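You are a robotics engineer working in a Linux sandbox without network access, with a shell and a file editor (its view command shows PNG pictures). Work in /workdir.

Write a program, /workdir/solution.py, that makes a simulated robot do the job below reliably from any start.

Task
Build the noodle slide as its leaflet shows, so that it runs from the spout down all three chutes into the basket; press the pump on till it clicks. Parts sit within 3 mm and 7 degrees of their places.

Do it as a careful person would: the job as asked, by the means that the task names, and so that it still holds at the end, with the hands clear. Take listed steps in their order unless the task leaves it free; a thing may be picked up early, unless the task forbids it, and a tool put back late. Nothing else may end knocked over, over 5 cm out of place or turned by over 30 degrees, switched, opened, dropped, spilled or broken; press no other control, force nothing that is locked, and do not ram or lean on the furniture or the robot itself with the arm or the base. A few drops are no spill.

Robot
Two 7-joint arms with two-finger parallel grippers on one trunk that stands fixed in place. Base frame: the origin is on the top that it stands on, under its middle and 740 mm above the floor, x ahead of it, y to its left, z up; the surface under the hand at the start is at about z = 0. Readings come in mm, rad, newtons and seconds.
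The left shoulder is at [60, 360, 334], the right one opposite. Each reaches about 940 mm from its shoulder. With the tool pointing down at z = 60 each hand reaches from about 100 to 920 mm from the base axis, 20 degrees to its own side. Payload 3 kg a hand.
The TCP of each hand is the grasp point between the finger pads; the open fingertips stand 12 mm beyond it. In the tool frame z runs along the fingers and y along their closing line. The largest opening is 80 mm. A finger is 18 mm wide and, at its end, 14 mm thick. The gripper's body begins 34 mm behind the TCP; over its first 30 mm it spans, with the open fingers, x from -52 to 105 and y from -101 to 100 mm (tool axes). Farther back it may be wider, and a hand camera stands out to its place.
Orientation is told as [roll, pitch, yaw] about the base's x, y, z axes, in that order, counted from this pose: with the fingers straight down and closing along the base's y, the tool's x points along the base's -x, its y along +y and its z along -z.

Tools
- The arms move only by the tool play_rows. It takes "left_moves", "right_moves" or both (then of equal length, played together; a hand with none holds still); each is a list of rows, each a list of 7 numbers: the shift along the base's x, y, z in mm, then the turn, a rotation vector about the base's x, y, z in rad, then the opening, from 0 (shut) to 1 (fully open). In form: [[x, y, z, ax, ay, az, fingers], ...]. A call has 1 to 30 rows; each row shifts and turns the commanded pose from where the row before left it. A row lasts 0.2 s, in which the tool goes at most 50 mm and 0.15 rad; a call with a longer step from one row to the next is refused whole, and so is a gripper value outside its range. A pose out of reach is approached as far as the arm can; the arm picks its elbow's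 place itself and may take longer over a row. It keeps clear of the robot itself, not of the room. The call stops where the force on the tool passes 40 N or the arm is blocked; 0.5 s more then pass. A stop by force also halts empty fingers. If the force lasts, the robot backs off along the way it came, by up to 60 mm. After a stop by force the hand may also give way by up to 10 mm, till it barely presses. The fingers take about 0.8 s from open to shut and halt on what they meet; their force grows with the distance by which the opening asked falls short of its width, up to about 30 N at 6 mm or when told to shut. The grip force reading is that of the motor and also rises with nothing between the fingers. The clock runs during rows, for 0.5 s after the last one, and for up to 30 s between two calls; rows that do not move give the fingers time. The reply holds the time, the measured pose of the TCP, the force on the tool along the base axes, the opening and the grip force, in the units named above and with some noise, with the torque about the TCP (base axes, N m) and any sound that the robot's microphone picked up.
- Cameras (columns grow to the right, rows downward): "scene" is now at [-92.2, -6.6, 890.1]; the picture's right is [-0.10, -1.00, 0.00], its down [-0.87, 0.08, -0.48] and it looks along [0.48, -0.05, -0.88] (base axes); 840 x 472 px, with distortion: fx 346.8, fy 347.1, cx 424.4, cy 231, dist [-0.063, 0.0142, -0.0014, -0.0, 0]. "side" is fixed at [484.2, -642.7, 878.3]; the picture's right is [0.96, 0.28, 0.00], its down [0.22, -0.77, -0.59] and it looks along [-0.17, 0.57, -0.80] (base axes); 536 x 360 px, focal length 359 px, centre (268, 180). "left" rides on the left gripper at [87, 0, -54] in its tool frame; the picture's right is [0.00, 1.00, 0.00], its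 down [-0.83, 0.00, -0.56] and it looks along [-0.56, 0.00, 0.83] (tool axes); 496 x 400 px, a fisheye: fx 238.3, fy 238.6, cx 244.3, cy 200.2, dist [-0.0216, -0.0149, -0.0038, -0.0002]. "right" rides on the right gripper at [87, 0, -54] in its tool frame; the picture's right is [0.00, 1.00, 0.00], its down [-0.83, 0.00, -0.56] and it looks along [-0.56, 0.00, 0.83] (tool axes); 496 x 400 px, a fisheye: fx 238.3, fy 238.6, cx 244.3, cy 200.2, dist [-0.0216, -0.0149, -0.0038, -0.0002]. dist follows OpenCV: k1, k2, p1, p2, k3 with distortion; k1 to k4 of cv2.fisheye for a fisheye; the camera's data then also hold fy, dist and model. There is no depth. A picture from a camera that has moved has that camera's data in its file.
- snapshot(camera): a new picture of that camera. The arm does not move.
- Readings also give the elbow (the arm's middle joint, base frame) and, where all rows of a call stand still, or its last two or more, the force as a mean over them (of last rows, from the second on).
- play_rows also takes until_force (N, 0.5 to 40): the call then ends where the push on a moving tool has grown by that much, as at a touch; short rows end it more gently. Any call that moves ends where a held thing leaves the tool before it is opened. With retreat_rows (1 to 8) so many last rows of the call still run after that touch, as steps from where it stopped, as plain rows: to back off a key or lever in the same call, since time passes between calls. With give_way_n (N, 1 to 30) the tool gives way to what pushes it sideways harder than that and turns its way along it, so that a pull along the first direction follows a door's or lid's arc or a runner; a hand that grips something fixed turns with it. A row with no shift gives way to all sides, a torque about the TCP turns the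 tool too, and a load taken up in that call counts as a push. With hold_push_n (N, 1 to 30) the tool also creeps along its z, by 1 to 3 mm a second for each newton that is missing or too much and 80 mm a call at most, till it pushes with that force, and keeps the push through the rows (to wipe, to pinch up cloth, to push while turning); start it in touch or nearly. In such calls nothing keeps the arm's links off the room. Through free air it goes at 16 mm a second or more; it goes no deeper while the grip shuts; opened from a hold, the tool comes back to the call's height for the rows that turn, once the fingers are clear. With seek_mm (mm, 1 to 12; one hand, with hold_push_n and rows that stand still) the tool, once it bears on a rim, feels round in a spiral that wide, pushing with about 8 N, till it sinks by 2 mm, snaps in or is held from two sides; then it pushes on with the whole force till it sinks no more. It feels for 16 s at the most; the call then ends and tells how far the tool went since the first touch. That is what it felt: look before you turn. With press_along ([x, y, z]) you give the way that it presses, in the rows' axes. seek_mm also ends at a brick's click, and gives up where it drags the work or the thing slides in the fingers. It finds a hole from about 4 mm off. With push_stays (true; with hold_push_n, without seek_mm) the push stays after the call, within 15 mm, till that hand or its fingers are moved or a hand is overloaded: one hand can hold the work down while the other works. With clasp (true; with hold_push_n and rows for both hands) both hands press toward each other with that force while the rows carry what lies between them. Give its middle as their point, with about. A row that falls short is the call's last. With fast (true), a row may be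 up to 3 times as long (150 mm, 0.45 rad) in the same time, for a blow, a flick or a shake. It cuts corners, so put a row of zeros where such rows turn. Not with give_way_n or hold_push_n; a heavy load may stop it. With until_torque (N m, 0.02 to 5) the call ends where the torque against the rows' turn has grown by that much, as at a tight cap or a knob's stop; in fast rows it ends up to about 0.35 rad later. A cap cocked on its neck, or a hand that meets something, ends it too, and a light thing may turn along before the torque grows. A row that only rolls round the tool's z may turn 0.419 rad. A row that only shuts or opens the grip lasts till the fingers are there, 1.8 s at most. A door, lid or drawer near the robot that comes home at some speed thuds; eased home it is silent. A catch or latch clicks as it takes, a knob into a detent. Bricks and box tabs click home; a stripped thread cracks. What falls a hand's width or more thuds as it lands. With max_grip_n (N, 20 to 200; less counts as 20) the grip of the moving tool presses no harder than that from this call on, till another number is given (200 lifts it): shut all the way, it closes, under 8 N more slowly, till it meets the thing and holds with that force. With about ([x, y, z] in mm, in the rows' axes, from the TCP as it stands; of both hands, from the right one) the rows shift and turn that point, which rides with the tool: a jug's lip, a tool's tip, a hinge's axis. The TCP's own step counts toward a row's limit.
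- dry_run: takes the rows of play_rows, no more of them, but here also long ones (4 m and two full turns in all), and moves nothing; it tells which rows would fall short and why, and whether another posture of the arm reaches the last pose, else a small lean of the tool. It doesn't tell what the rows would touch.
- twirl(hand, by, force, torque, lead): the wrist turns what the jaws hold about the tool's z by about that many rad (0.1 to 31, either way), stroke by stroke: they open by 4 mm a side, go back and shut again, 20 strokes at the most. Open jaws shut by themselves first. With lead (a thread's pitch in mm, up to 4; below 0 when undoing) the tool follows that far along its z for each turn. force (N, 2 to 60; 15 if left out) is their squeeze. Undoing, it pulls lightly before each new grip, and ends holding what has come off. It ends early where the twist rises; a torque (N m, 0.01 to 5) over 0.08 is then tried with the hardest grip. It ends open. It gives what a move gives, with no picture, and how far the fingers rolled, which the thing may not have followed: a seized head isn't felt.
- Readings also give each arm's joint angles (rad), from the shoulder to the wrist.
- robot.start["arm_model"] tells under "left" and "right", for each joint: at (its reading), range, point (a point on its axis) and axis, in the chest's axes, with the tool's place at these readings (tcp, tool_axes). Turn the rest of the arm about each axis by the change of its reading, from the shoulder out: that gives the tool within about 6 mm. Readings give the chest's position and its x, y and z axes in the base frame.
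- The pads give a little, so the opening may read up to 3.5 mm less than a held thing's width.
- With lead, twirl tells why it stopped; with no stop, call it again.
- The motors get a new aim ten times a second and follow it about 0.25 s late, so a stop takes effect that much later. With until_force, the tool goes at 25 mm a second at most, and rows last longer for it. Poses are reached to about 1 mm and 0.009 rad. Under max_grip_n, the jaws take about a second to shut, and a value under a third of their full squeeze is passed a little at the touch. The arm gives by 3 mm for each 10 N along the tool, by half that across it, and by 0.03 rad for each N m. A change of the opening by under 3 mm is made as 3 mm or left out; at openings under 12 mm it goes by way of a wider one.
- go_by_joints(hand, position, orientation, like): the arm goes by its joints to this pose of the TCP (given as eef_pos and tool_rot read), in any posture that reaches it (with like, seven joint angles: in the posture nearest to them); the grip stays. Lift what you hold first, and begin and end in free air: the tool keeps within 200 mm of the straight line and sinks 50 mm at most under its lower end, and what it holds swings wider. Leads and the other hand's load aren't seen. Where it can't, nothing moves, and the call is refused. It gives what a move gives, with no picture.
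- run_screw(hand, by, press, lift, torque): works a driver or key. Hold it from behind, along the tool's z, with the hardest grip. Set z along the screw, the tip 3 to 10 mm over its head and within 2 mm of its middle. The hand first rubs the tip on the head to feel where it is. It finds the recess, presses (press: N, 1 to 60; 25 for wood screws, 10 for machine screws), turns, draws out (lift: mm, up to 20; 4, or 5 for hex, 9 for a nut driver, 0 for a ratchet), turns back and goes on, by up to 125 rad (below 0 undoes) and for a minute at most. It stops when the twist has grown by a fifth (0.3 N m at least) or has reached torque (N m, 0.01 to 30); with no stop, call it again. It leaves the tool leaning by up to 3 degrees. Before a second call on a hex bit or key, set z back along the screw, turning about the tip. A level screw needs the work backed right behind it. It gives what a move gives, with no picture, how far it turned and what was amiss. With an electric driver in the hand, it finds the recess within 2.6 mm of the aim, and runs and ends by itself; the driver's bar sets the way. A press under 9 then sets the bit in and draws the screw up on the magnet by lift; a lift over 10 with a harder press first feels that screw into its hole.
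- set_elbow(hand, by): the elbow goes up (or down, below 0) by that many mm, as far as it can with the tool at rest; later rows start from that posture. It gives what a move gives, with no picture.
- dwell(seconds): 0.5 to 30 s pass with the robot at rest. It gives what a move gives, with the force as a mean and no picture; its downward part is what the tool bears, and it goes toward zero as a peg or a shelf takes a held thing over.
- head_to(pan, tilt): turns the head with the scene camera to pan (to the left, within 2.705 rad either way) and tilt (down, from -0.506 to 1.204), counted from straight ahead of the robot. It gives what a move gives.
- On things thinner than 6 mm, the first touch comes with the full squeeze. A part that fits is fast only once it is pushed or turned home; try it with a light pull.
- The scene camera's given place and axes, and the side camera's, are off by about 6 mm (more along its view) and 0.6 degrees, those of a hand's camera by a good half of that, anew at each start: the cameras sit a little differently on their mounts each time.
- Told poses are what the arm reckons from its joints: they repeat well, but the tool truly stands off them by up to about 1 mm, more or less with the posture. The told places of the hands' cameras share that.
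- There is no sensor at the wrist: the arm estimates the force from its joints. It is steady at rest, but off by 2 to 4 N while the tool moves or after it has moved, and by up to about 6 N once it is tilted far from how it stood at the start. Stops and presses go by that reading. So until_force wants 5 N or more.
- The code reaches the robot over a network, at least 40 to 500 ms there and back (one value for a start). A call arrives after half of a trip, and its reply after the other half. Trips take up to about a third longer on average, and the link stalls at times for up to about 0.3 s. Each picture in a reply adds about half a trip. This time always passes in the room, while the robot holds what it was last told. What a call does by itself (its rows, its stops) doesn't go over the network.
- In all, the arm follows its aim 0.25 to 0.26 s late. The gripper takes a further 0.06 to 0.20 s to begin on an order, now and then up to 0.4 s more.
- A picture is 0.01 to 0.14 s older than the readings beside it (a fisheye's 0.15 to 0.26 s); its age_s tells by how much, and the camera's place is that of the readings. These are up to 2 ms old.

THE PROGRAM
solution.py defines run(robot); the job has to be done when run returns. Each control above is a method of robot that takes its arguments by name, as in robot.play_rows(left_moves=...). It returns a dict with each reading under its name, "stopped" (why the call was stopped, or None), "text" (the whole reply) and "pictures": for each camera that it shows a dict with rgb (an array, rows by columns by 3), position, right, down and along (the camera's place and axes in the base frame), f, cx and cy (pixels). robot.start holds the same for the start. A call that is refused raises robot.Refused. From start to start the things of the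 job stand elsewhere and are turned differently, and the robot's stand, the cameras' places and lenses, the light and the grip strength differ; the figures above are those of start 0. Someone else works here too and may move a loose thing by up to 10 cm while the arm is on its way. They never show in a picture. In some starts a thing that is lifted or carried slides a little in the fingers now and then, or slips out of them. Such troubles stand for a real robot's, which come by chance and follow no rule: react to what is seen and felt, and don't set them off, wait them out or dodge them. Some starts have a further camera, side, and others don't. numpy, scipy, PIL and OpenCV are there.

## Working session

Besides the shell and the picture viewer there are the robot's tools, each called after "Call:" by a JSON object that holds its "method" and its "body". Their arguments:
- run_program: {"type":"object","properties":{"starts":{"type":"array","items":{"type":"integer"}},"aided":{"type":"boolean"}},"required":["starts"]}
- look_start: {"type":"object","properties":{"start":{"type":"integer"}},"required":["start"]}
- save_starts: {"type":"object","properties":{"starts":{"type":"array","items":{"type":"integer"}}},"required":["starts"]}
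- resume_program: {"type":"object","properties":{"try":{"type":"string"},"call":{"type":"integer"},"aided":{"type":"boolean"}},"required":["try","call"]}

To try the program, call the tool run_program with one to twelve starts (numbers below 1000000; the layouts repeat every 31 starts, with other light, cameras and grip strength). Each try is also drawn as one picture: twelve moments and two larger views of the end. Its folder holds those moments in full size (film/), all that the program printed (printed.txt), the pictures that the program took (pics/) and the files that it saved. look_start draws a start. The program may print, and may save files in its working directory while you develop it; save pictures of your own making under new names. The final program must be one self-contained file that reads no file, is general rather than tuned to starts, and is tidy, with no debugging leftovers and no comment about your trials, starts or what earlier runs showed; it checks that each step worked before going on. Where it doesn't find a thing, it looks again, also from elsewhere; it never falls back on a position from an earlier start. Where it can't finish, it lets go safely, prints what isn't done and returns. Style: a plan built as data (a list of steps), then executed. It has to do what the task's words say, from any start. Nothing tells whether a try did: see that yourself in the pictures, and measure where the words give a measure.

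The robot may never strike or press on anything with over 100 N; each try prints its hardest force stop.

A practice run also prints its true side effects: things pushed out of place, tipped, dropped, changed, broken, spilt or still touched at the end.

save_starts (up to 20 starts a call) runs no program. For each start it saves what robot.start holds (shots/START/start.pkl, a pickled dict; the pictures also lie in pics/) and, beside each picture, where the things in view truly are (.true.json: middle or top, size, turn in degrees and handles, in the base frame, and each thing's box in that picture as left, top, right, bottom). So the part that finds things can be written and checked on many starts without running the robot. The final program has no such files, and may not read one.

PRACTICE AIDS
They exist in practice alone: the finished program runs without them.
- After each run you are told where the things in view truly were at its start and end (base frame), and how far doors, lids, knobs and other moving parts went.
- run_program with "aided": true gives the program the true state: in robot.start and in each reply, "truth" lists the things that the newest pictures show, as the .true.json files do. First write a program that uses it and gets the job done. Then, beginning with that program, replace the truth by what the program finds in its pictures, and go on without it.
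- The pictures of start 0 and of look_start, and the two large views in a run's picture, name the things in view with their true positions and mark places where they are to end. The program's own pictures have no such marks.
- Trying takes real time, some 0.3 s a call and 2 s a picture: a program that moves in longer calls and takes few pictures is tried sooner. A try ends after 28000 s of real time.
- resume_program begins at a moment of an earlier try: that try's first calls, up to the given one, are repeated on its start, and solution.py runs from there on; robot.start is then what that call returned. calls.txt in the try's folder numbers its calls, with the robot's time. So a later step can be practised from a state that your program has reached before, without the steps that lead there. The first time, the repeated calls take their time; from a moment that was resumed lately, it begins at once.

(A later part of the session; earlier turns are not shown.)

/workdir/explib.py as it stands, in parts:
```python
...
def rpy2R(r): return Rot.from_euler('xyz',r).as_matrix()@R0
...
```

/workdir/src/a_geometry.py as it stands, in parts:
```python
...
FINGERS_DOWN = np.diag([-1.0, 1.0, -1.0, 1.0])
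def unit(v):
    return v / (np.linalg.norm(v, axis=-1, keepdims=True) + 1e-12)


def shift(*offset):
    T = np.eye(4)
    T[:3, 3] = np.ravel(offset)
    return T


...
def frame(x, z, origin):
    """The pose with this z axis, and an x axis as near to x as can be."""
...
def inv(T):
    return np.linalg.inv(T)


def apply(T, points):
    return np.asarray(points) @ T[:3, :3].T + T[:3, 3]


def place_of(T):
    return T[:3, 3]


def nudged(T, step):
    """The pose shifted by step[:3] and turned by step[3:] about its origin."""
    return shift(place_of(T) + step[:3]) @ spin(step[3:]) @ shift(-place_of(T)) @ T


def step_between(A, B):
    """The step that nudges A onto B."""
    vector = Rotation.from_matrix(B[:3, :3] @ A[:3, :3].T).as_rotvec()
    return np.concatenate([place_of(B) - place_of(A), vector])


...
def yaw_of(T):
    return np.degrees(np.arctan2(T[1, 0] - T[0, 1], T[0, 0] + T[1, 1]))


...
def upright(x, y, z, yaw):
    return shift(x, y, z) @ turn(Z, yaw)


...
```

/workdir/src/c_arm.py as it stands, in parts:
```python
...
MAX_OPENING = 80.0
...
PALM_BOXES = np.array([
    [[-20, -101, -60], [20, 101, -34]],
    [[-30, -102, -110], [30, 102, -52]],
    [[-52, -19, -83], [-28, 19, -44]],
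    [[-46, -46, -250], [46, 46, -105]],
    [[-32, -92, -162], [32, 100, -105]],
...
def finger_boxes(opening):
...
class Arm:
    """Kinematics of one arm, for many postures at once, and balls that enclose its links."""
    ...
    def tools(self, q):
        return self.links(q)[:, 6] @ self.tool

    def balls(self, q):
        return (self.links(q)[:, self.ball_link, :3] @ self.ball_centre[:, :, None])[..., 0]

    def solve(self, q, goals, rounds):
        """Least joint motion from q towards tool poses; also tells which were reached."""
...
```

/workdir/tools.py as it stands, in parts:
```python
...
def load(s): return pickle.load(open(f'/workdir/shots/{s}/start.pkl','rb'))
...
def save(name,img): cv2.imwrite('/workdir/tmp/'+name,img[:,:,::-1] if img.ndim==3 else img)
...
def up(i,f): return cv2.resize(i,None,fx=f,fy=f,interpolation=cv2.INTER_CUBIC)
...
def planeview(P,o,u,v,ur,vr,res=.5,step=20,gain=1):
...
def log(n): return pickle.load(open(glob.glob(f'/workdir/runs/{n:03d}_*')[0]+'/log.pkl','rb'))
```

View /workdir/tmp/b.png

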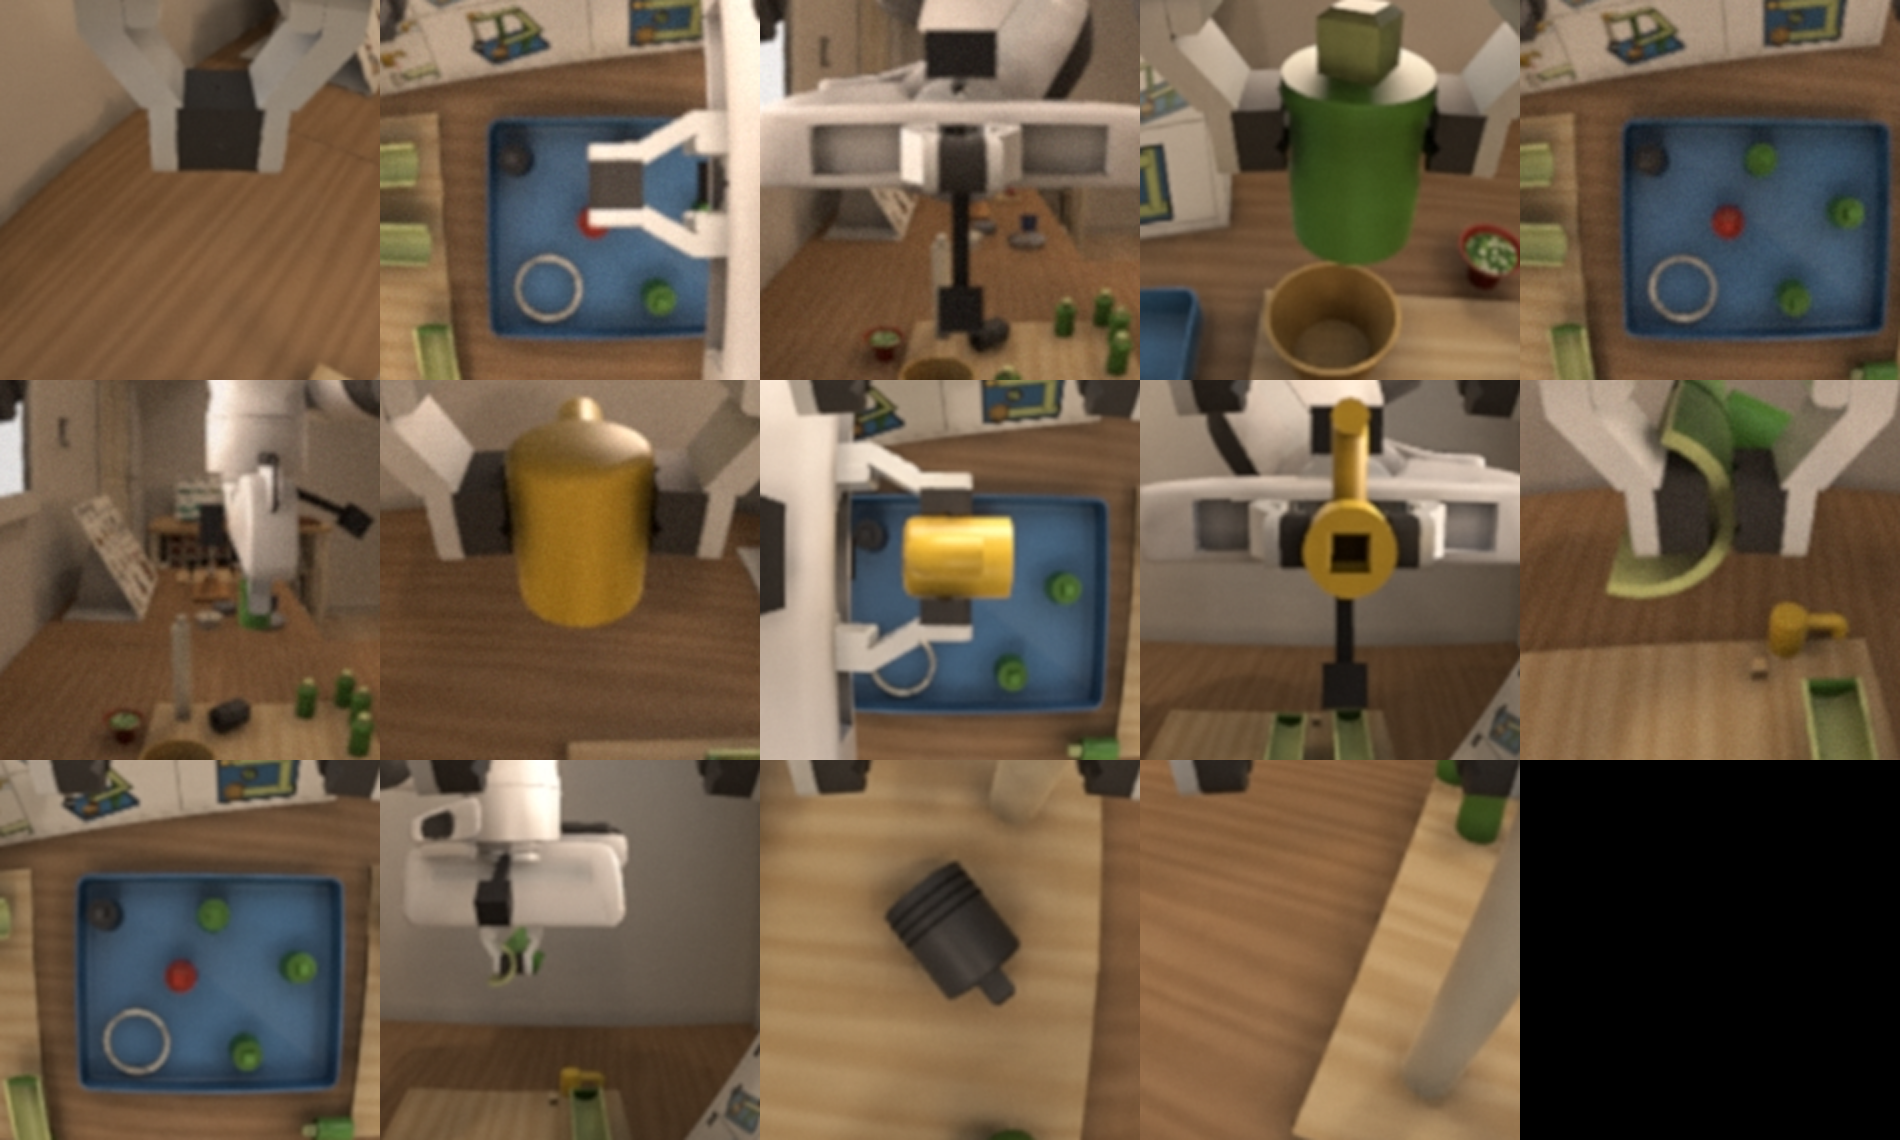

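```bash
cd /workdir; cat > src/b_shapes.py <<'E'


# ---------------------------------------------------------------------------
# Shapes of the parts. Each has its origin in the middle of its foot, z up.
# ---------------------------------------------------------------------------

class Mesh:
    """Sheets of quads, with samples along their edges (to fit) and on their faces (to collide)."""

    def __init__(self, *sheets, spacing=2.5):
        triangles, edges, skin = [], [], []
        for grid in sheets:
            a, b, c, d = grid[:-1, :-1], grid[:-1, 1:], grid[1:, 1:], grid[1:, :-1]
            normals = unit(np.cross(c - a, d - b))
            triangles += [np.stack(t, axis=2).reshape(-1, 3, 3) for t in ((a, b, c), (a, c, d))]
            rings = np.concatenate([normals[:1], normals, normals[-1:]])
            closed = np.allclose(grid[:, 0], grid[:, -1])
            ends = (normals[:, -1:], normals[:, :1]) if closed else (normals[:, :1], normals[:, -1:])
            columns = np.concatenate([ends[0], normals, ends[1]], axis=1)
            last = -1 if closed else None
            edges += [np.stack([grid[:, :-1], grid[:, 1:], rings[:-1], rings[1:]], axis=2).reshape(-1, 4, 3),
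                      np.stack([grid[:-1], grid[1:], columns[:, :-1], columns[:, 1:]], axis=2)[:, :last].reshape(-1, 4, 3)]
            for quad in np.stack([a, b, c, d], axis=2).reshape(-1, 4, 3):
                sides = np.linalg.norm(quad - np.roll(quad, -1, axis=0), axis=1)
                s, t = (np.linspace(0, 1, int(max(sides[i], sides[i + 2]) / spacing) + 2) for i in (0, 1))
                s, t = s[:, None, None], t[None, :, None]
                skin.append(((1 - t) * ((1 - s) * quad[0] + s * quad[1])
                             + t * ((1 - s) * quad[3] + s * quad[2])).reshape(-1, 3))
        triangles = np.concatenate(triangles)
        normals = np.cross(triangles[:, 1] - triangles[:, 0], triangles[:, 2] - triangles[:, 0])
        solid = np.linalg.norm(normals, axis=1) > 1e-6
        self.triangles, self.normals = triangles[solid], unit(normals[solid])
        self._sample_edges(np.concatenate(edges), spacing)
        self.skin = thinned(np.concatenate(skin), spacing)
        self.corners = np.unique(self.triangles.reshape(-1, 3).round(3), axis=0)
        self.middle = (self.corners.min(axis=0) + self.corners.max(axis=0)) / 2
        self.radius = np.linalg.norm(self.corners - self.middle, axis=1).max()

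    def _sample_edges(self, edges, spacing):
        length = np.linalg.norm(edges[:, 1] - edges[:, 0], axis=1)
        bend = np.sum(edges[:, 2] * edges[:, 3], axis=1)
        keep = (length > 0.1) & (bend < 0.9999)
        edges, length, bend = edges[keep], length[keep], bend[keep]
        count = np.maximum(np.round(length / spacing), 1).astype(int)
        index = np.repeat(np.arange(len(edges)), count)
        along = np.concatenate([(np.arange(n) + 0.5) / n for n in count])[:, None]
        self.edge_points = edges[index, 0] * (1 - along) + edges[index, 1] * along
        self.edge_spans = ((edges[:, 1] - edges[:, 0]) / count[:, None])[index]
        self.edge_faces = edges[index, 2:]
        self.edge_sharp = bend[index] < 0.8

    def depth(self, eye, rays):
        """How far unit rays from the eye go till they meet the mesh (inf where they miss)."""
        corners = self.triangles - eye
        offsets = np.sum(corners[:, 0] * self.normals, axis=1)
        facing = offsets < 0
        corners, offsets, normals = corners[facing], offsets[facing], self.normals[facing]
        sides = np.cross(corners, np.roll(corners, -1, axis=1)).astype(np.float32)
        single = rays.astype(np.float32)
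        ray, face = np.nonzero((single @ sides[:, 0].T <= 0) & (single @ sides[:, 1].T <= 0)
                               & (single @ sides[:, 2].T <= 0))
        depth = np.full(len(rays), np.inf)
        np.minimum.at(depth, ray, np.abs(offsets[face] / (np.sum(rays[ray] * normals[face], axis=1) - 1e-9)))
        return depth


def thinned(points, spacing):
    """One of the points from each cube of this size."""
    return points[np.unique(np.floor(points / spacing).astype(int), axis=0, return_index=True)[1]]


def lathe(profile, sides=24, sweep=(0, 360)):
    """A profile of (radius, height), listed with the solid on its left, turned about z."""
    radius, height = np.transpose(profile)[:, :, None]
    angle = np.radians(np.linspace(*sweep, sides + 1))
    return np.stack(np.broadcast_arrays(radius * np.cos(angle), radius * np.sin(angle), height), axis=2)


def square(profile):
    """Like lathe, with a square section; the profile gives half widths."""
    return lathe([(r * np.sqrt(2), z) for r, z in profile], 4, (45, 405))


def tray(half_x, half_y, profile):
    """Like lathe, drawn out to a rectangle with round corners."""
    quarters = [lathe(profile, 3, (90 * k, 90 * k + 90)) + [sx * half_x, sy * half_y, 0]
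                for k, (sx, sy) in enumerate([(1, 1), (-1, 1), (-1, -1), (1, -1)])]
    return np.concatenate(quarters + [quarters[0][:, :1]], axis=1)


def peg(z, half=PEG_HALF, length=PEG_LENGTH):
    return square([(half, z), (half, z + length - 1.5), (half - 1.5, z + length), (0, z + length)])
E
sed -i 's/^class Mesh:/PEG_HALF, PEG_LENGTH = 6.0, 14.0\n\n\nclass Mesh:/' src/b_shapes.py
cat > src/d_views.py <<'E'


# ---------------------------------------------------------------------------
# Pictures
# ---------------------------------------------------------------------------

def sample(image, pixels):
    """The image's values at fractional pixels, of any array shape."""
    flat = np.asarray(pixels, np.float32).reshape(-1, 2)
    width = 4096
    padded = np.resize(flat, (len(flat) // width + 1, width, 2)) if len(flat) > width else flat[None]
    values = cv2.remap(image, padded, None, cv2.INTER_LINEAR, borderMode=cv2.BORDER_REPLICATE)
    return values.reshape(-1, *image.shape[2:])[:len(flat)].reshape(pixels.shape[:-1] + image.shape[2:])


def box_depth(eye, rays, boxes):
    """How far unit rays go till they meet one of the boxes."""
    depth = np.full(len(rays), np.inf)
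    for box in boxes:
        reach = (box - eye)[:, None] / (rays + 1e-9)
        enter, leave = reach.min(axis=0).max(axis=1), reach.max(axis=0).min(axis=1)
        depth = np.where((enter < leave) & (enter > 0), np.minimum(depth, enter), depth)
    return depth


def ball_depth(eye, rays, centres, radii):
    """How far unit rays go till they meet one of the balls."""
    offsets = centres - eye
    along = rays @ offsets.T
    inside = radii ** 2 - np.sum(offsets ** 2, axis=1) + along ** 2
    met = (inside > 0) & (along > 0)
    return np.where(met, along - np.sqrt(np.abs(inside)), np.inf).min(axis=1, initial=np.inf)


class View:
    """A picture, where it was taken from, and what the robot itself hides in it."""

    def __init__(self, picture, mount, tool=None, opening=MAX_OPENING, balls=None):
        self.rgb = np.asarray(picture["rgb"], np.float32)
        self.told = frame(picture["right"], picture["along"], picture["position"])
        self.mount, self.tool = mount, tool
        self.focal = np.array([picture["f"], picture.get("fy", picture["f"])])
        self.centre = np.array([picture["cx"], picture["cy"]])
        self.fisheye = picture.get("model") == "fisheye"
        self.distortion = np.array(picture.get("dist", np.zeros(5)), float)
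        self.opening, self.balls = opening, balls
        self.colours = colour_maps(self.rgb)
        self._robot_depth = None

    @property
    def pose(self):
        return self.told @ self.mount

    @property
    def eye(self):
        return place_of(self.pose)

    def pixels(self, points):
        pose = self.pose
        x, y, z = np.moveaxis((points - place_of(pose)) @ pose[:3, :3], -1, 0)
        k = self.distortion
        if self.fisheye:
            r = np.hypot(x, y) + 1e-9
            t = np.arctan2(r, z)
            t2 = np.minimum(t * t, 1.7)
            scale = t * (1 + t2 * (k[0] + t2 * (k[1] + t2 * (k[2] + t2 * k[3])))) / r
            u, v = x * scale, y * scale
        else:
            a, b = x / np.maximum(z, 1.0), y / np.maximum(z, 1.0)
            r2 = np.minimum(a * a + b * b, 4.0)
            scale = 1 + r2 * (k[0] + r2 * (k[1] + r2 * k[4]))
            u = a * scale + 2 * k[2] * a * b + k[3] * (r2 + 2 * a * a)
            v = b * scale + 2 * k[3] * a * b + k[2] * (r2 + 2 * b * b)
        return np.stack([u, v], axis=-1) * self.focal + self.centre

    def rays(self, pixels):
        """Unit rays through pixels, in the base frame."""
        matrix = np.array([[self.focal[0], 0, self.centre[0]], [0, self.focal[1], self.centre[1]], [0, 0, 1]])
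        undistort = cv2.fisheye.undistortPoints if self.fisheye else cv2.undistortPoints
        flat = undistort(np.asarray(pixels, float).reshape(-1, 1, 2), matrix, self.distortion)[:, 0]
        return unit(np.column_stack([flat, np.ones(len(flat))])) @ self.pose[:3, :3].T

    def _depth_of_robot(self):
        height, width = self.rgb.shape[:2]
        grid = np.stack(np.meshgrid(np.arange(0, width, 3), np.arange(0, height, 3)), axis=-1)
        rays = self.rays(grid)
        depth = np.full(len(rays), np.inf)
        if self.balls is not None:
            depth = ball_depth(self.eye, rays, *self.balls)
        if self.tool is not None:
            boxes = np.concatenate([PALM_BOXES[:3], finger_boxes(self.opening)])
            depth = np.minimum(depth, box_depth(apply(inv(self.tool), self.eye), rays @ self.tool[:3, :3], boxes))
        depth = np.minimum(depth, 1e5).reshape(grid.shape[:2]).astype(np.float32)
        if self.fisheye:
            depth[np.linalg.norm(grid - self.centre, axis=-1) > 1.0 * self.focal[0]] = 0
        depth[[0, -1]] = depth[:, [0, -1]] = 0
        return cv2.erode(depth, np.ones((3, 3)))

    def shows(self, points, pixels):
        """Which points are in the picture and not behind the robot."""
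        if self._robot_depth is None:
            self._robot_depth = self._depth_of_robot()
        cell = np.clip(np.round(pixels / 3).astype(int), 0, np.array(self._robot_depth.shape[::-1]) - 1)
        return np.linalg.norm(points - self.eye, axis=-1) < self._robot_depth[cell[..., 1], cell[..., 0]]
E
cat > dev.py <<'E'
import glob,time,sys
for f in sorted(glob.glob('/workdir/src/[a-w]_*.py')): exec(compile(open(f).read(),f,'exec'))
import tools
from tools import save,grid,up,log,load,pickle
np.set_printoptions(precision=2,suppress=True,linewidth=200)
_S=load(0);ARMS={h:Arm(_S,h) for h in('left','right')}
def tool_of(s,h):
    T=shift(s[h+'_eef_pos']);T[:3,:3]=Rotation.from_euler('xyz',s[h+'_tool_rot']).as_matrix();return T@FINGERS_DOWN
def mkviews(L,mounts=None):
    mounts=mounts or {c:np.eye(4) for c in('left','right','scene','side')};V=[]
    for l in L:
        s=l['state'];c=l['cam'];C=[];R=[]
        for h,A in ARMS.items():
            k=A.ball_link<(4 if h==c else 9)
            C.append(A.balls(s[h+'_joint angles'])[0][k]);R.append(A.ball_radius[k])
        v=View(l['pic'],mounts[c],tool_of(s,c) if c in ARMS else None,s.get(c+'_grip_width',80),(np.concatenate(C),np.concatenate(R)))
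        v.cam=c;v.tag=l['tag'];V.append(v)
    return V,mounts
E
python3 -c "
from tools import *
# colour statistics on rectified start pictures
ims=[]
for s in (0,1,4,7,11,13,22,24,27):
    im=load(s)['pictures']['right']['rgb'][::-1,::-1]
    ims.append(im[120:400,40:456])
save('a.png',grid(ims,3))
L=log(7)[17:]
o=[]
for i,ax in ((3,0),(7,0),(8,0)):
    pass
l=L[7];T=np.array(l['state']['left_eef_pos']);R=rpy2R(l['state']['left_tool_rot'])
a=planeview(l['pic'],T,R[:,1],R[:,2],(-30,30),(-25,35),.125,5)
l=L[8];b=planeview(l['pic'],T+R[:,2]*25,R[:,1],R[:,0],(-30,30),(-55,25),.125,5)
l=L[12];c=planeview(l['pic'],np.array([376,-402,28]),np.array([-.6,.8,0]),np.array([.8,.6,0]),(-30,30),(-40,40),.125,5,1.5)
save('b.png',grid([a,b,c],3))
"
```

```text
(no output)
```

View /workdir/tmp/a.png

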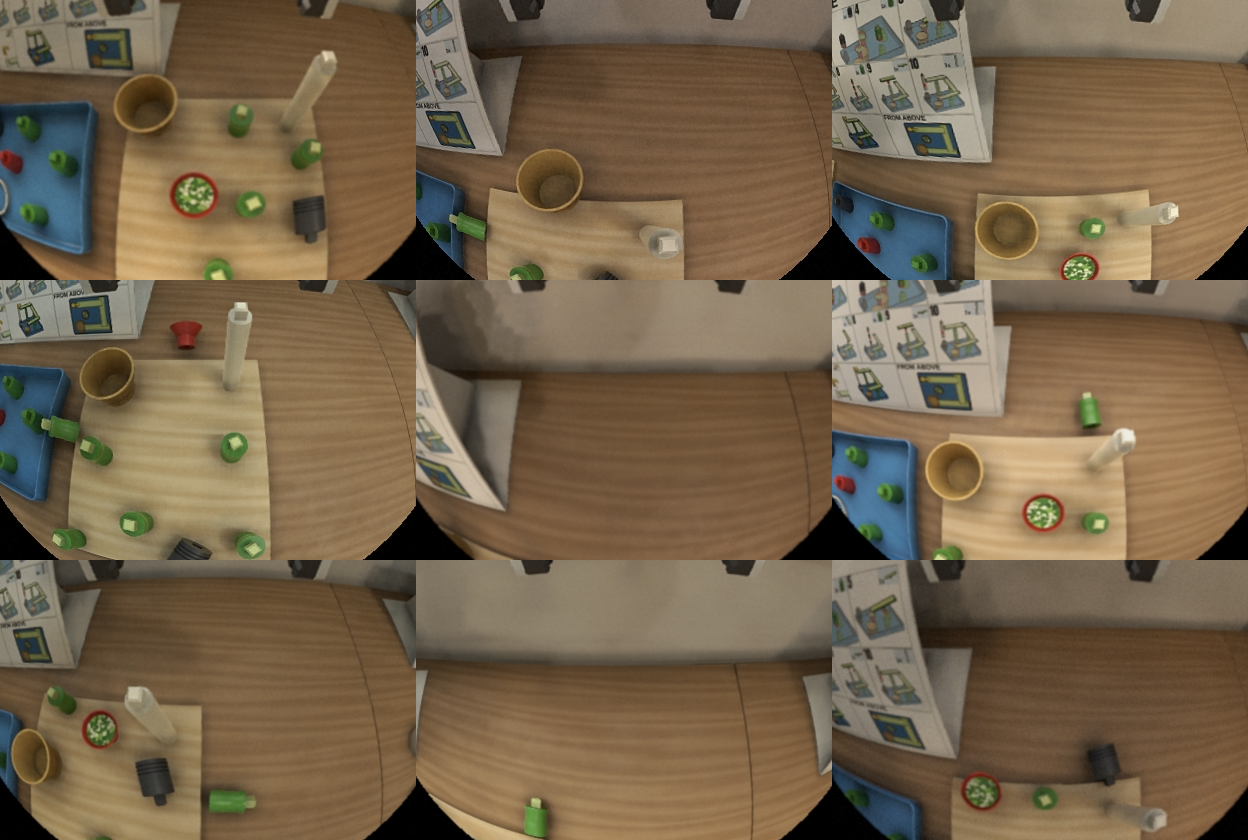

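View /workdir/tmp/b.png

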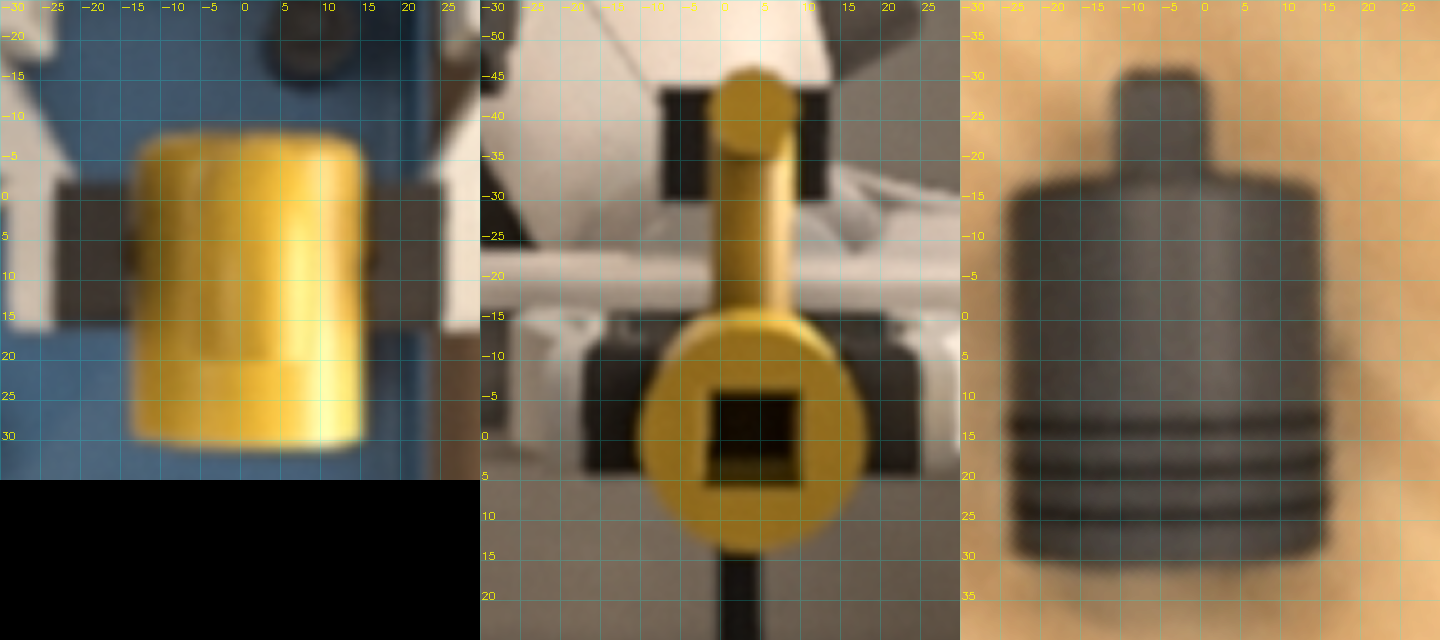

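```bash
cd /workdir; cat >> src/b_shapes.py <<'E'


def trough(start, end, outer, inner):
    """The lower half of a pipe that runs along x."""
    angle = np.radians(np.linspace(180, 360, 13))
    arc = np.column_stack([np.zeros(13), np.cos(angle), np.sin(angle)])
    section = np.concatenate([arc * outer, arc[::-1] * inner, arc[:1] * outer])
    core = np.concatenate([arc, arc[::-1], arc[:1]]) * (outer + inner) / 2
    return np.stack([core + X * start, section + X * start, section + X * end, core + X * end])
E
cat > src/e_fit.py <<'E'


# ---------------------------------------------------------------------------
# Fitting a shape's edges to pictures
# ---------------------------------------------------------------------------

@dataclass(eq=False)
class Thing:
    kind: "Kind"
    pose: np.ndarray
    seated: bool = False

    @property
    def middle(self):
        return apply(self.pose, self.kind.mesh.middle)


def hidden_by(things, eye, points):
    """Which points lie behind one of the things."""
    distance = np.linalg.norm(points - eye, axis=1)
    rays = (points - eye) / distance[:, None]
    hidden = np.zeros(len(points), bool)
    for thing in things:
        offset, radius = thing.middle - eye, thing.kind.mesh.radius
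        along = rays @ offset
        near = (offset @ offset - along ** 2 < radius ** 2) & (along - radius < distance) & ~hidden
        if near.any():
            depth = thing.kind.mesh.depth(apply(inv(thing.pose), eye), rays[near] @ thing.pose[:3, :3])
            hidden[near] = depth < distance[near] - 2.0
    return hidden


@dataclass
class Edges:
    """A thing's visible edge samples in one view, and where the picture has edges near them."""
    points: np.ndarray
    across: np.ndarray      # px that a sample moves across its edge for a shift of 1 mm
    length: np.ndarray      # px of edge that it stands for
    offset: np.ndarray      # px to the edge in the picture
    merit: np.ndarray


def match_edges(view, thing, others, reach):
    """Looks up to reach px to both sides of each visible edge sample."""
    mesh, pose, eye = thing.kind.mesh, thing.pose, view.eye
    own_eye = apply(inv(pose), eye)
    facing = np.einsum("nkj,nj->nk", mesh.edge_faces, mesh.edge_points - own_eye) < 0
    index = np.flatnonzero((facing[:, 0] != facing[:, 1]) | (facing[:, 0] & mesh.edge_sharp))
    stride = len(index) // 300 + 1
    index = index[::stride]
    points = apply(pose, mesh.edge_points[index])
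    shown = view.shows(points, view.pixels(points))
    index, points = index[shown], points[shown]
    distance = np.linalg.norm(points - eye, axis=1)
    rays = (mesh.edge_points[index] - own_eye) / distance[:, None]
    across = np.cross(rays, mesh.edge_spans[index])
    length = np.linalg.norm(across, axis=1) * stride * view.focal[0] / distance
    across = unit(across) * np.sign(np.sum(across * mesh.edge_faces[index].sum(axis=1), axis=1))[:, None]
    beside = unit(rays + across * 1.5 / view.focal[0])
    depth = mesh.depth(own_eye, np.concatenate([unit(rays + across * 1e-4), beside])).reshape(2, -1)
    keep = (depth[0] > distance - 1.5) & ~hidden_by(others, eye, points)
    if keep.sum() < 8:
        return None
    points, distance, length, outline = points[keep], distance[keep], length[keep], np.isinf(depth[1, keep])
    across = across[keep] @ pose[:3, :3].T
    middle = view.pixels(points)
    stroke = view.pixels(points + across * (distance / view.focal[0])[:, None]) - middle
    steps = np.arange(-reach - 2, reach + 2.1, 0.5)
    line = middle[:, None] + stroke[:, None] * steps[:, None]
    rgb, match = sample(view.rgb, line), sample(view.colours[thing.kind.colour], line)
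    slope = np.linalg.norm(rgb[:, 5:-3] - rgb[:, 3:-5], axis=2)
    contrast = slope / (rgb[:, 4:-4].mean(axis=2) + 40)
    drop = (match[:, :-8] + match[:, 2:-6] - match[:, 6:-2] - match[:, 8:]) / 2
    merit = contrast / (contrast + 0.15) * np.where(outline[:, None], 0.7 + 0.6 * drop, 0.7)
    peak = (slope[:, 1:-1] >= slope[:, :-2]) & (slope[:, 1:-1] > slope[:, 2:])
    merit = merit[:, 1:-1] * peak
    steps = steps[5:-5]
    best = np.argmax(merit * (1 - 0.5 * (steps / reach) ** 2), axis=1)
    row = np.arange(len(best))
    before, at, after = (slope[row, best + k] for k in range(3))
    offset = steps[best] + np.clip(0.25 * (after - before) / (2 * at - before - after + 1e-6), -0.3, 0.3)
    return Edges(points, across * (view.focal[0] / distance)[:, None], length, offset, merit[row, best])


def stiffness(pose, about, sigmas):
    """Weights that tie a pose to a guess: three sigmas in mm, three in degrees, along the axes of about."""
    lever = np.cross(np.eye(3), place_of(about) - place_of(pose))
    rows = np.block([[np.eye(3), -lever], [np.zeros((3, 3)), np.eye(3)]])
    rows = np.kron(np.eye(2), about[:3, :3].T) @ rows
    rows /= (np.array(sigmas) * np.repeat([1, np.pi / 180], 3))[:, None]
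    return rows.T @ rows


def fit(things, views, others=(), reaches=(4, 3, 2, 2), ties=None, mounts=()):
    """Moves the things (and the camera mounts that are given) till their edges meet those in the views.

    ties maps a thing to a pose that is guessed for it and the stiffness of that guess."""
    size = 6 * (len(things) + len(mounts))
    for reach in reaches:
        rows, offsets, weights = [np.zeros((0, size))], [np.zeros(0)], [np.zeros(0)]
        for (i, thing), view in itertools.product(enumerate(things), views):
            edges = match_edges(view, thing, [t for t in (*things, *others) if t is not thing], reach)
            if edges is None:
                continue
            J = np.zeros((len(edges.points), size))
            J[:, 6 * i:6 * i + 6] = np.hstack([edges.across, np.cross(edges.points - place_of(thing.pose), edges.across)])
            for k, mount in enumerate(mounts, len(things)):
                if mount is view.mount:
                    axes = view.pose[:3, :3]
                    J[:, 6 * k:6 * k + 6] = -np.hstack([edges.across @ axes, np.cross(edges.points - view.eye, edges.across) @ axes])
            rows.append(J)
            offsets.append(edges.offset)
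            weights.append(edges.merit * edges.length / max(1.0, edges.length.sum() / 250))
        J, offset, weight = np.concatenate(rows), np.concatenate(offsets), np.concatenate(weights)
        tied = np.diag(np.resize([0.05] * 3 + [20.0] * 3, size))
        pull = np.zeros(size)
        guesses = [(thing.pose, *(ties or {}).get(thing, (thing.pose, np.zeros((6, 6))))) for thing in things]
        guesses += [(mount, np.eye(4), stiffness(mount, mount, [3] * 3 + [0.4] * 3)) for mount in mounts]
        for k, (now, guess, stiff) in enumerate(guesses):
            tied[6 * k:6 * k + 6, 6 * k:6 * k + 6] += stiff
            pull[6 * k:6 * k + 6] = stiff @ step_between(now, guess)
        step = np.zeros(size)
        for tolerance in (0.7 * reach, 0.4 * reach, 0.25 * reach):
            w = weight / (1 + ((offset - J @ step) / tolerance) ** 2)
            step = np.linalg.solve(J.T @ (J * w[:, None]) + tied, J.T @ (w * offset) + pull)
        for k, thing in enumerate(things):
            thing.pose = nudged(thing.pose, step[6 * k:6 * k + 6])
        for k, mount in enumerate(mounts, len(things)):
            mount[:] = mount @ nudged(np.eye(4), step[6 * k:6 * k + 6])


def edge_support(thing, views, others=()):
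    """How well the pictures bear out the thing's edges, from 0 to about 0.7; None where it isn't in view."""
    found = [e for e in (match_edges(v, thing, others, 2) for v in views) if e is not None]
    if not found:
        return None
    return (sum(np.sum(e.length * e.merit / (1 + (e.offset / 0.7) ** 2)) for e in found)
            / sum(e.length.sum() for e in found))
E
cat > src/b_tkinds.py <<'E'


@dataclass(eq=False)
class Kind:
    name: str
    colour: str
    mesh: Mesh


def ramp(value, low, high):
    return np.clip((value - low) / (high - low), 0, 1)


def colour_maps(rgb):
    r, g, b = np.moveaxis(np.log(cv2.GaussianBlur(rgb, (0, 0), 0.6) + 8), -1, 0)
    red, blue = r - g, b - g
    light = g - np.median(g)
    return {"green": ramp(red, 0.1, -0.02) * ramp(blue, -0.15, -0.3),
            "blue": ramp(blue - red, 0.2, 0.5) * ramp(blue, -0.05, 0.1),
            "red": ramp(red, 0.6, 0.9),
            "yellow": ramp(blue, -0.7, -1.0) * ramp(red, 0.1, 0.2) * ramp(red, 0.6, 0.5),
            "dark": ramp(light, -0.3, -0.6) * ramp(np.abs(red - blue), 0.45, 0.25),
            "straw": ramp(blue - red, -0.8, -1.1),
            "none": np.zeros_like(red)}
E
cat > shapes_dev.py <<'E'
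from dev import *
def m_basin(p):
    sh=[tray(p['hx']-p['cr'],p['hy']-p['cr'],[(p['cr']-p['tp'],0),(p['cr'],p['h']),(p['cr']-p['w'],p['h']),(p['cr']-p['w']-p['tp'],p['fl']),(0,p['fl'])])]
    for n in('k','r','g1','g2','g3'):
        o=np.array([p[n+'u'],p[n+'v'],0])
        sh+=[lathe([(p['pr'],p['fl']),(p['pr'],p['ph']),(0,p['ph'])])+o,peg(p['ph'],p['pg'],p['pl'])+o]
    a=np.radians(np.arange(-90,271,45))
    sh.append(lathe(np.c_[p['rr']+p['rt']*np.cos(a),p['rz']+p['rt']*np.sin(a)],32)+[p['ru'+'x'],p['rvx'],0])
    return Mesh(*sh,spacing=4)
PB=dict(hx=135,hy=110,cr=12,tp=2,h=28,w=3,fl=3,pr=15,ph=36,pg=6,pl=14,rr=32,rt=2.5,rz=7,ku=-105,kv=66,ru=-30,rv=0,g1u=45,g1v=-66,g2u=88,g2v=15,g3u=3,g3v=66,rux=-72,rvx=-66)
def overlay(view,things,f=2,crop=None):
    im=up(np.clip(view.rgb,0,255).astype('u1'),f);allp=[]
    for t in things:
        e=match_edges(view,t,[o for o in things if o is not t],2)
        if e is None: continue
        P=(view.pixels(e.points)+.5)*f-.5;allp.append(P)
        for (x,y),o,m in zip(P,e.offset,e.merit):
            cv2.circle(im,(int(round(x)),int(round(y))),1 if f>2 else 0,(0,255,255) if abs(o)<.8 and m>.15 else (255,0,255),-1)
    if crop:
        c=(view.pixels(crop[0].middle)*f).astype(int);r=crop[1]*f
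        im=cv2.getRectSubPix(im,(2*r,2*r),(float(c[0]),float(c[1])))
    return im[::-1,::-1].copy()
def fitshape(maker,p,free,groups,reaches,colour,lam=1.):
    """groups: (things,views,others,tie function) ; solves shape parameters with poses"""
    for reach in reaches:
        base=maker(p);kind=Kind('x',colour,base)
        D=[]
        for k in free:
            m2=maker({**p,k:p[k]+.05})
            d,i=cKDTree(m2.edge_points).query(base.edge_points);dd=(m2.edge_points[i]-base.edge_points)/.05;dd[d>.2]=0;D.append(dd)
        D=np.array(D);tree=cKDTree(base.edge_points);n=len(free);G=len(groups)
        Js=[];O=[];W=[];H0=np.eye(n+6*G)*1e-2;g0=np.zeros(n+6*G);H0[:n,:n]=np.eye(n)*lam
        for gi,(t,views,others,tie) in enumerate(groups):
            t.kind=kind
            for v in views:
                e=match_edges(v,t,others,reach)
                if e is None: continue
                idx=tree.query(apply(inv(t.pose),e.points))[1]
                J=np.zeros((len(idx),n+6*G));J[:,:n]=np.einsum('knj,nj->nk',D[:,idx],e.across@t.pose[:3,:3])
                J[:,n+6*gi:n+6*gi+6]=np.hstack([e.across,np.cross(e.points-place_of(t.pose),e.across)])
                Js.append(J);O.append(e.offset);W.append(e.merit*e.length)
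            s=slice(n+6*gi,n+6*gi+6);H0[s,s]+=np.diag([0,0,0,100,100,100.])
            if tie: gs,st=tie(t);H0[s,s]+=st;g0[s]=st@step_between(t.pose,gs)
        J,o,w0=map(np.concatenate,(Js,O,W));st=np.zeros(n+6*G)
        for tol in(.7,.4,.25):
            w=w0/(1+((o-J@st)/(tol*reach))**2);st=np.linalg.solve(J.T@(J*w[:,None])+H0,J.T@(w*o)+g0)
        for i,k in enumerate(free): p[k]=float(p[k]+st[i])
        for gi,g in enumerate(groups): g[0].pose=nudged(g[0].pose,st[n+6*gi:n+6*gi+6])
    for g in groups: g[0].kind=Kind('x',colour,maker(p))
    print({k:round(v,2) for k,v in p.items()})
def stand(z,sz=.02,sxy=1e3): 
    def f(t):
        g=upright(*place_of(t.pose)[:2],z,yaw_of(t.pose));return g,stiffness(t.pose,g,[sxy,sxy,sz,.01,.01,1e3])
    return f
def tri(views,pix):
    A=np.zeros((3,3));b=np.zeros(3)
    for v,p in zip(views,pix):
        r=v.rays(np.array([p],float))[0];M=np.eye(3)-np.outer(r,r);A+=M;b+=M@v.eye
    return np.linalg.solve(A,b)
E
cat > t2.py <<'E'
from shapes_dev import *
L=log(6);V,M=mkviews(L)
b=Thing(Kind('basin','blue',m_basin(PB)),upright(378,106,0,-91))
T=b.pose
ims=[tools.planeview(L[i]['pic'],place_of(T)+[0,0,z],T[:3,0],-T[:3,1],(-150,150),(-120,120),.5,20) for i,z in((12,36),(4,36),(12,7))]
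save('a.png',grid(ims,3))
E
python3 t2.py
```

```text
(no output)
```

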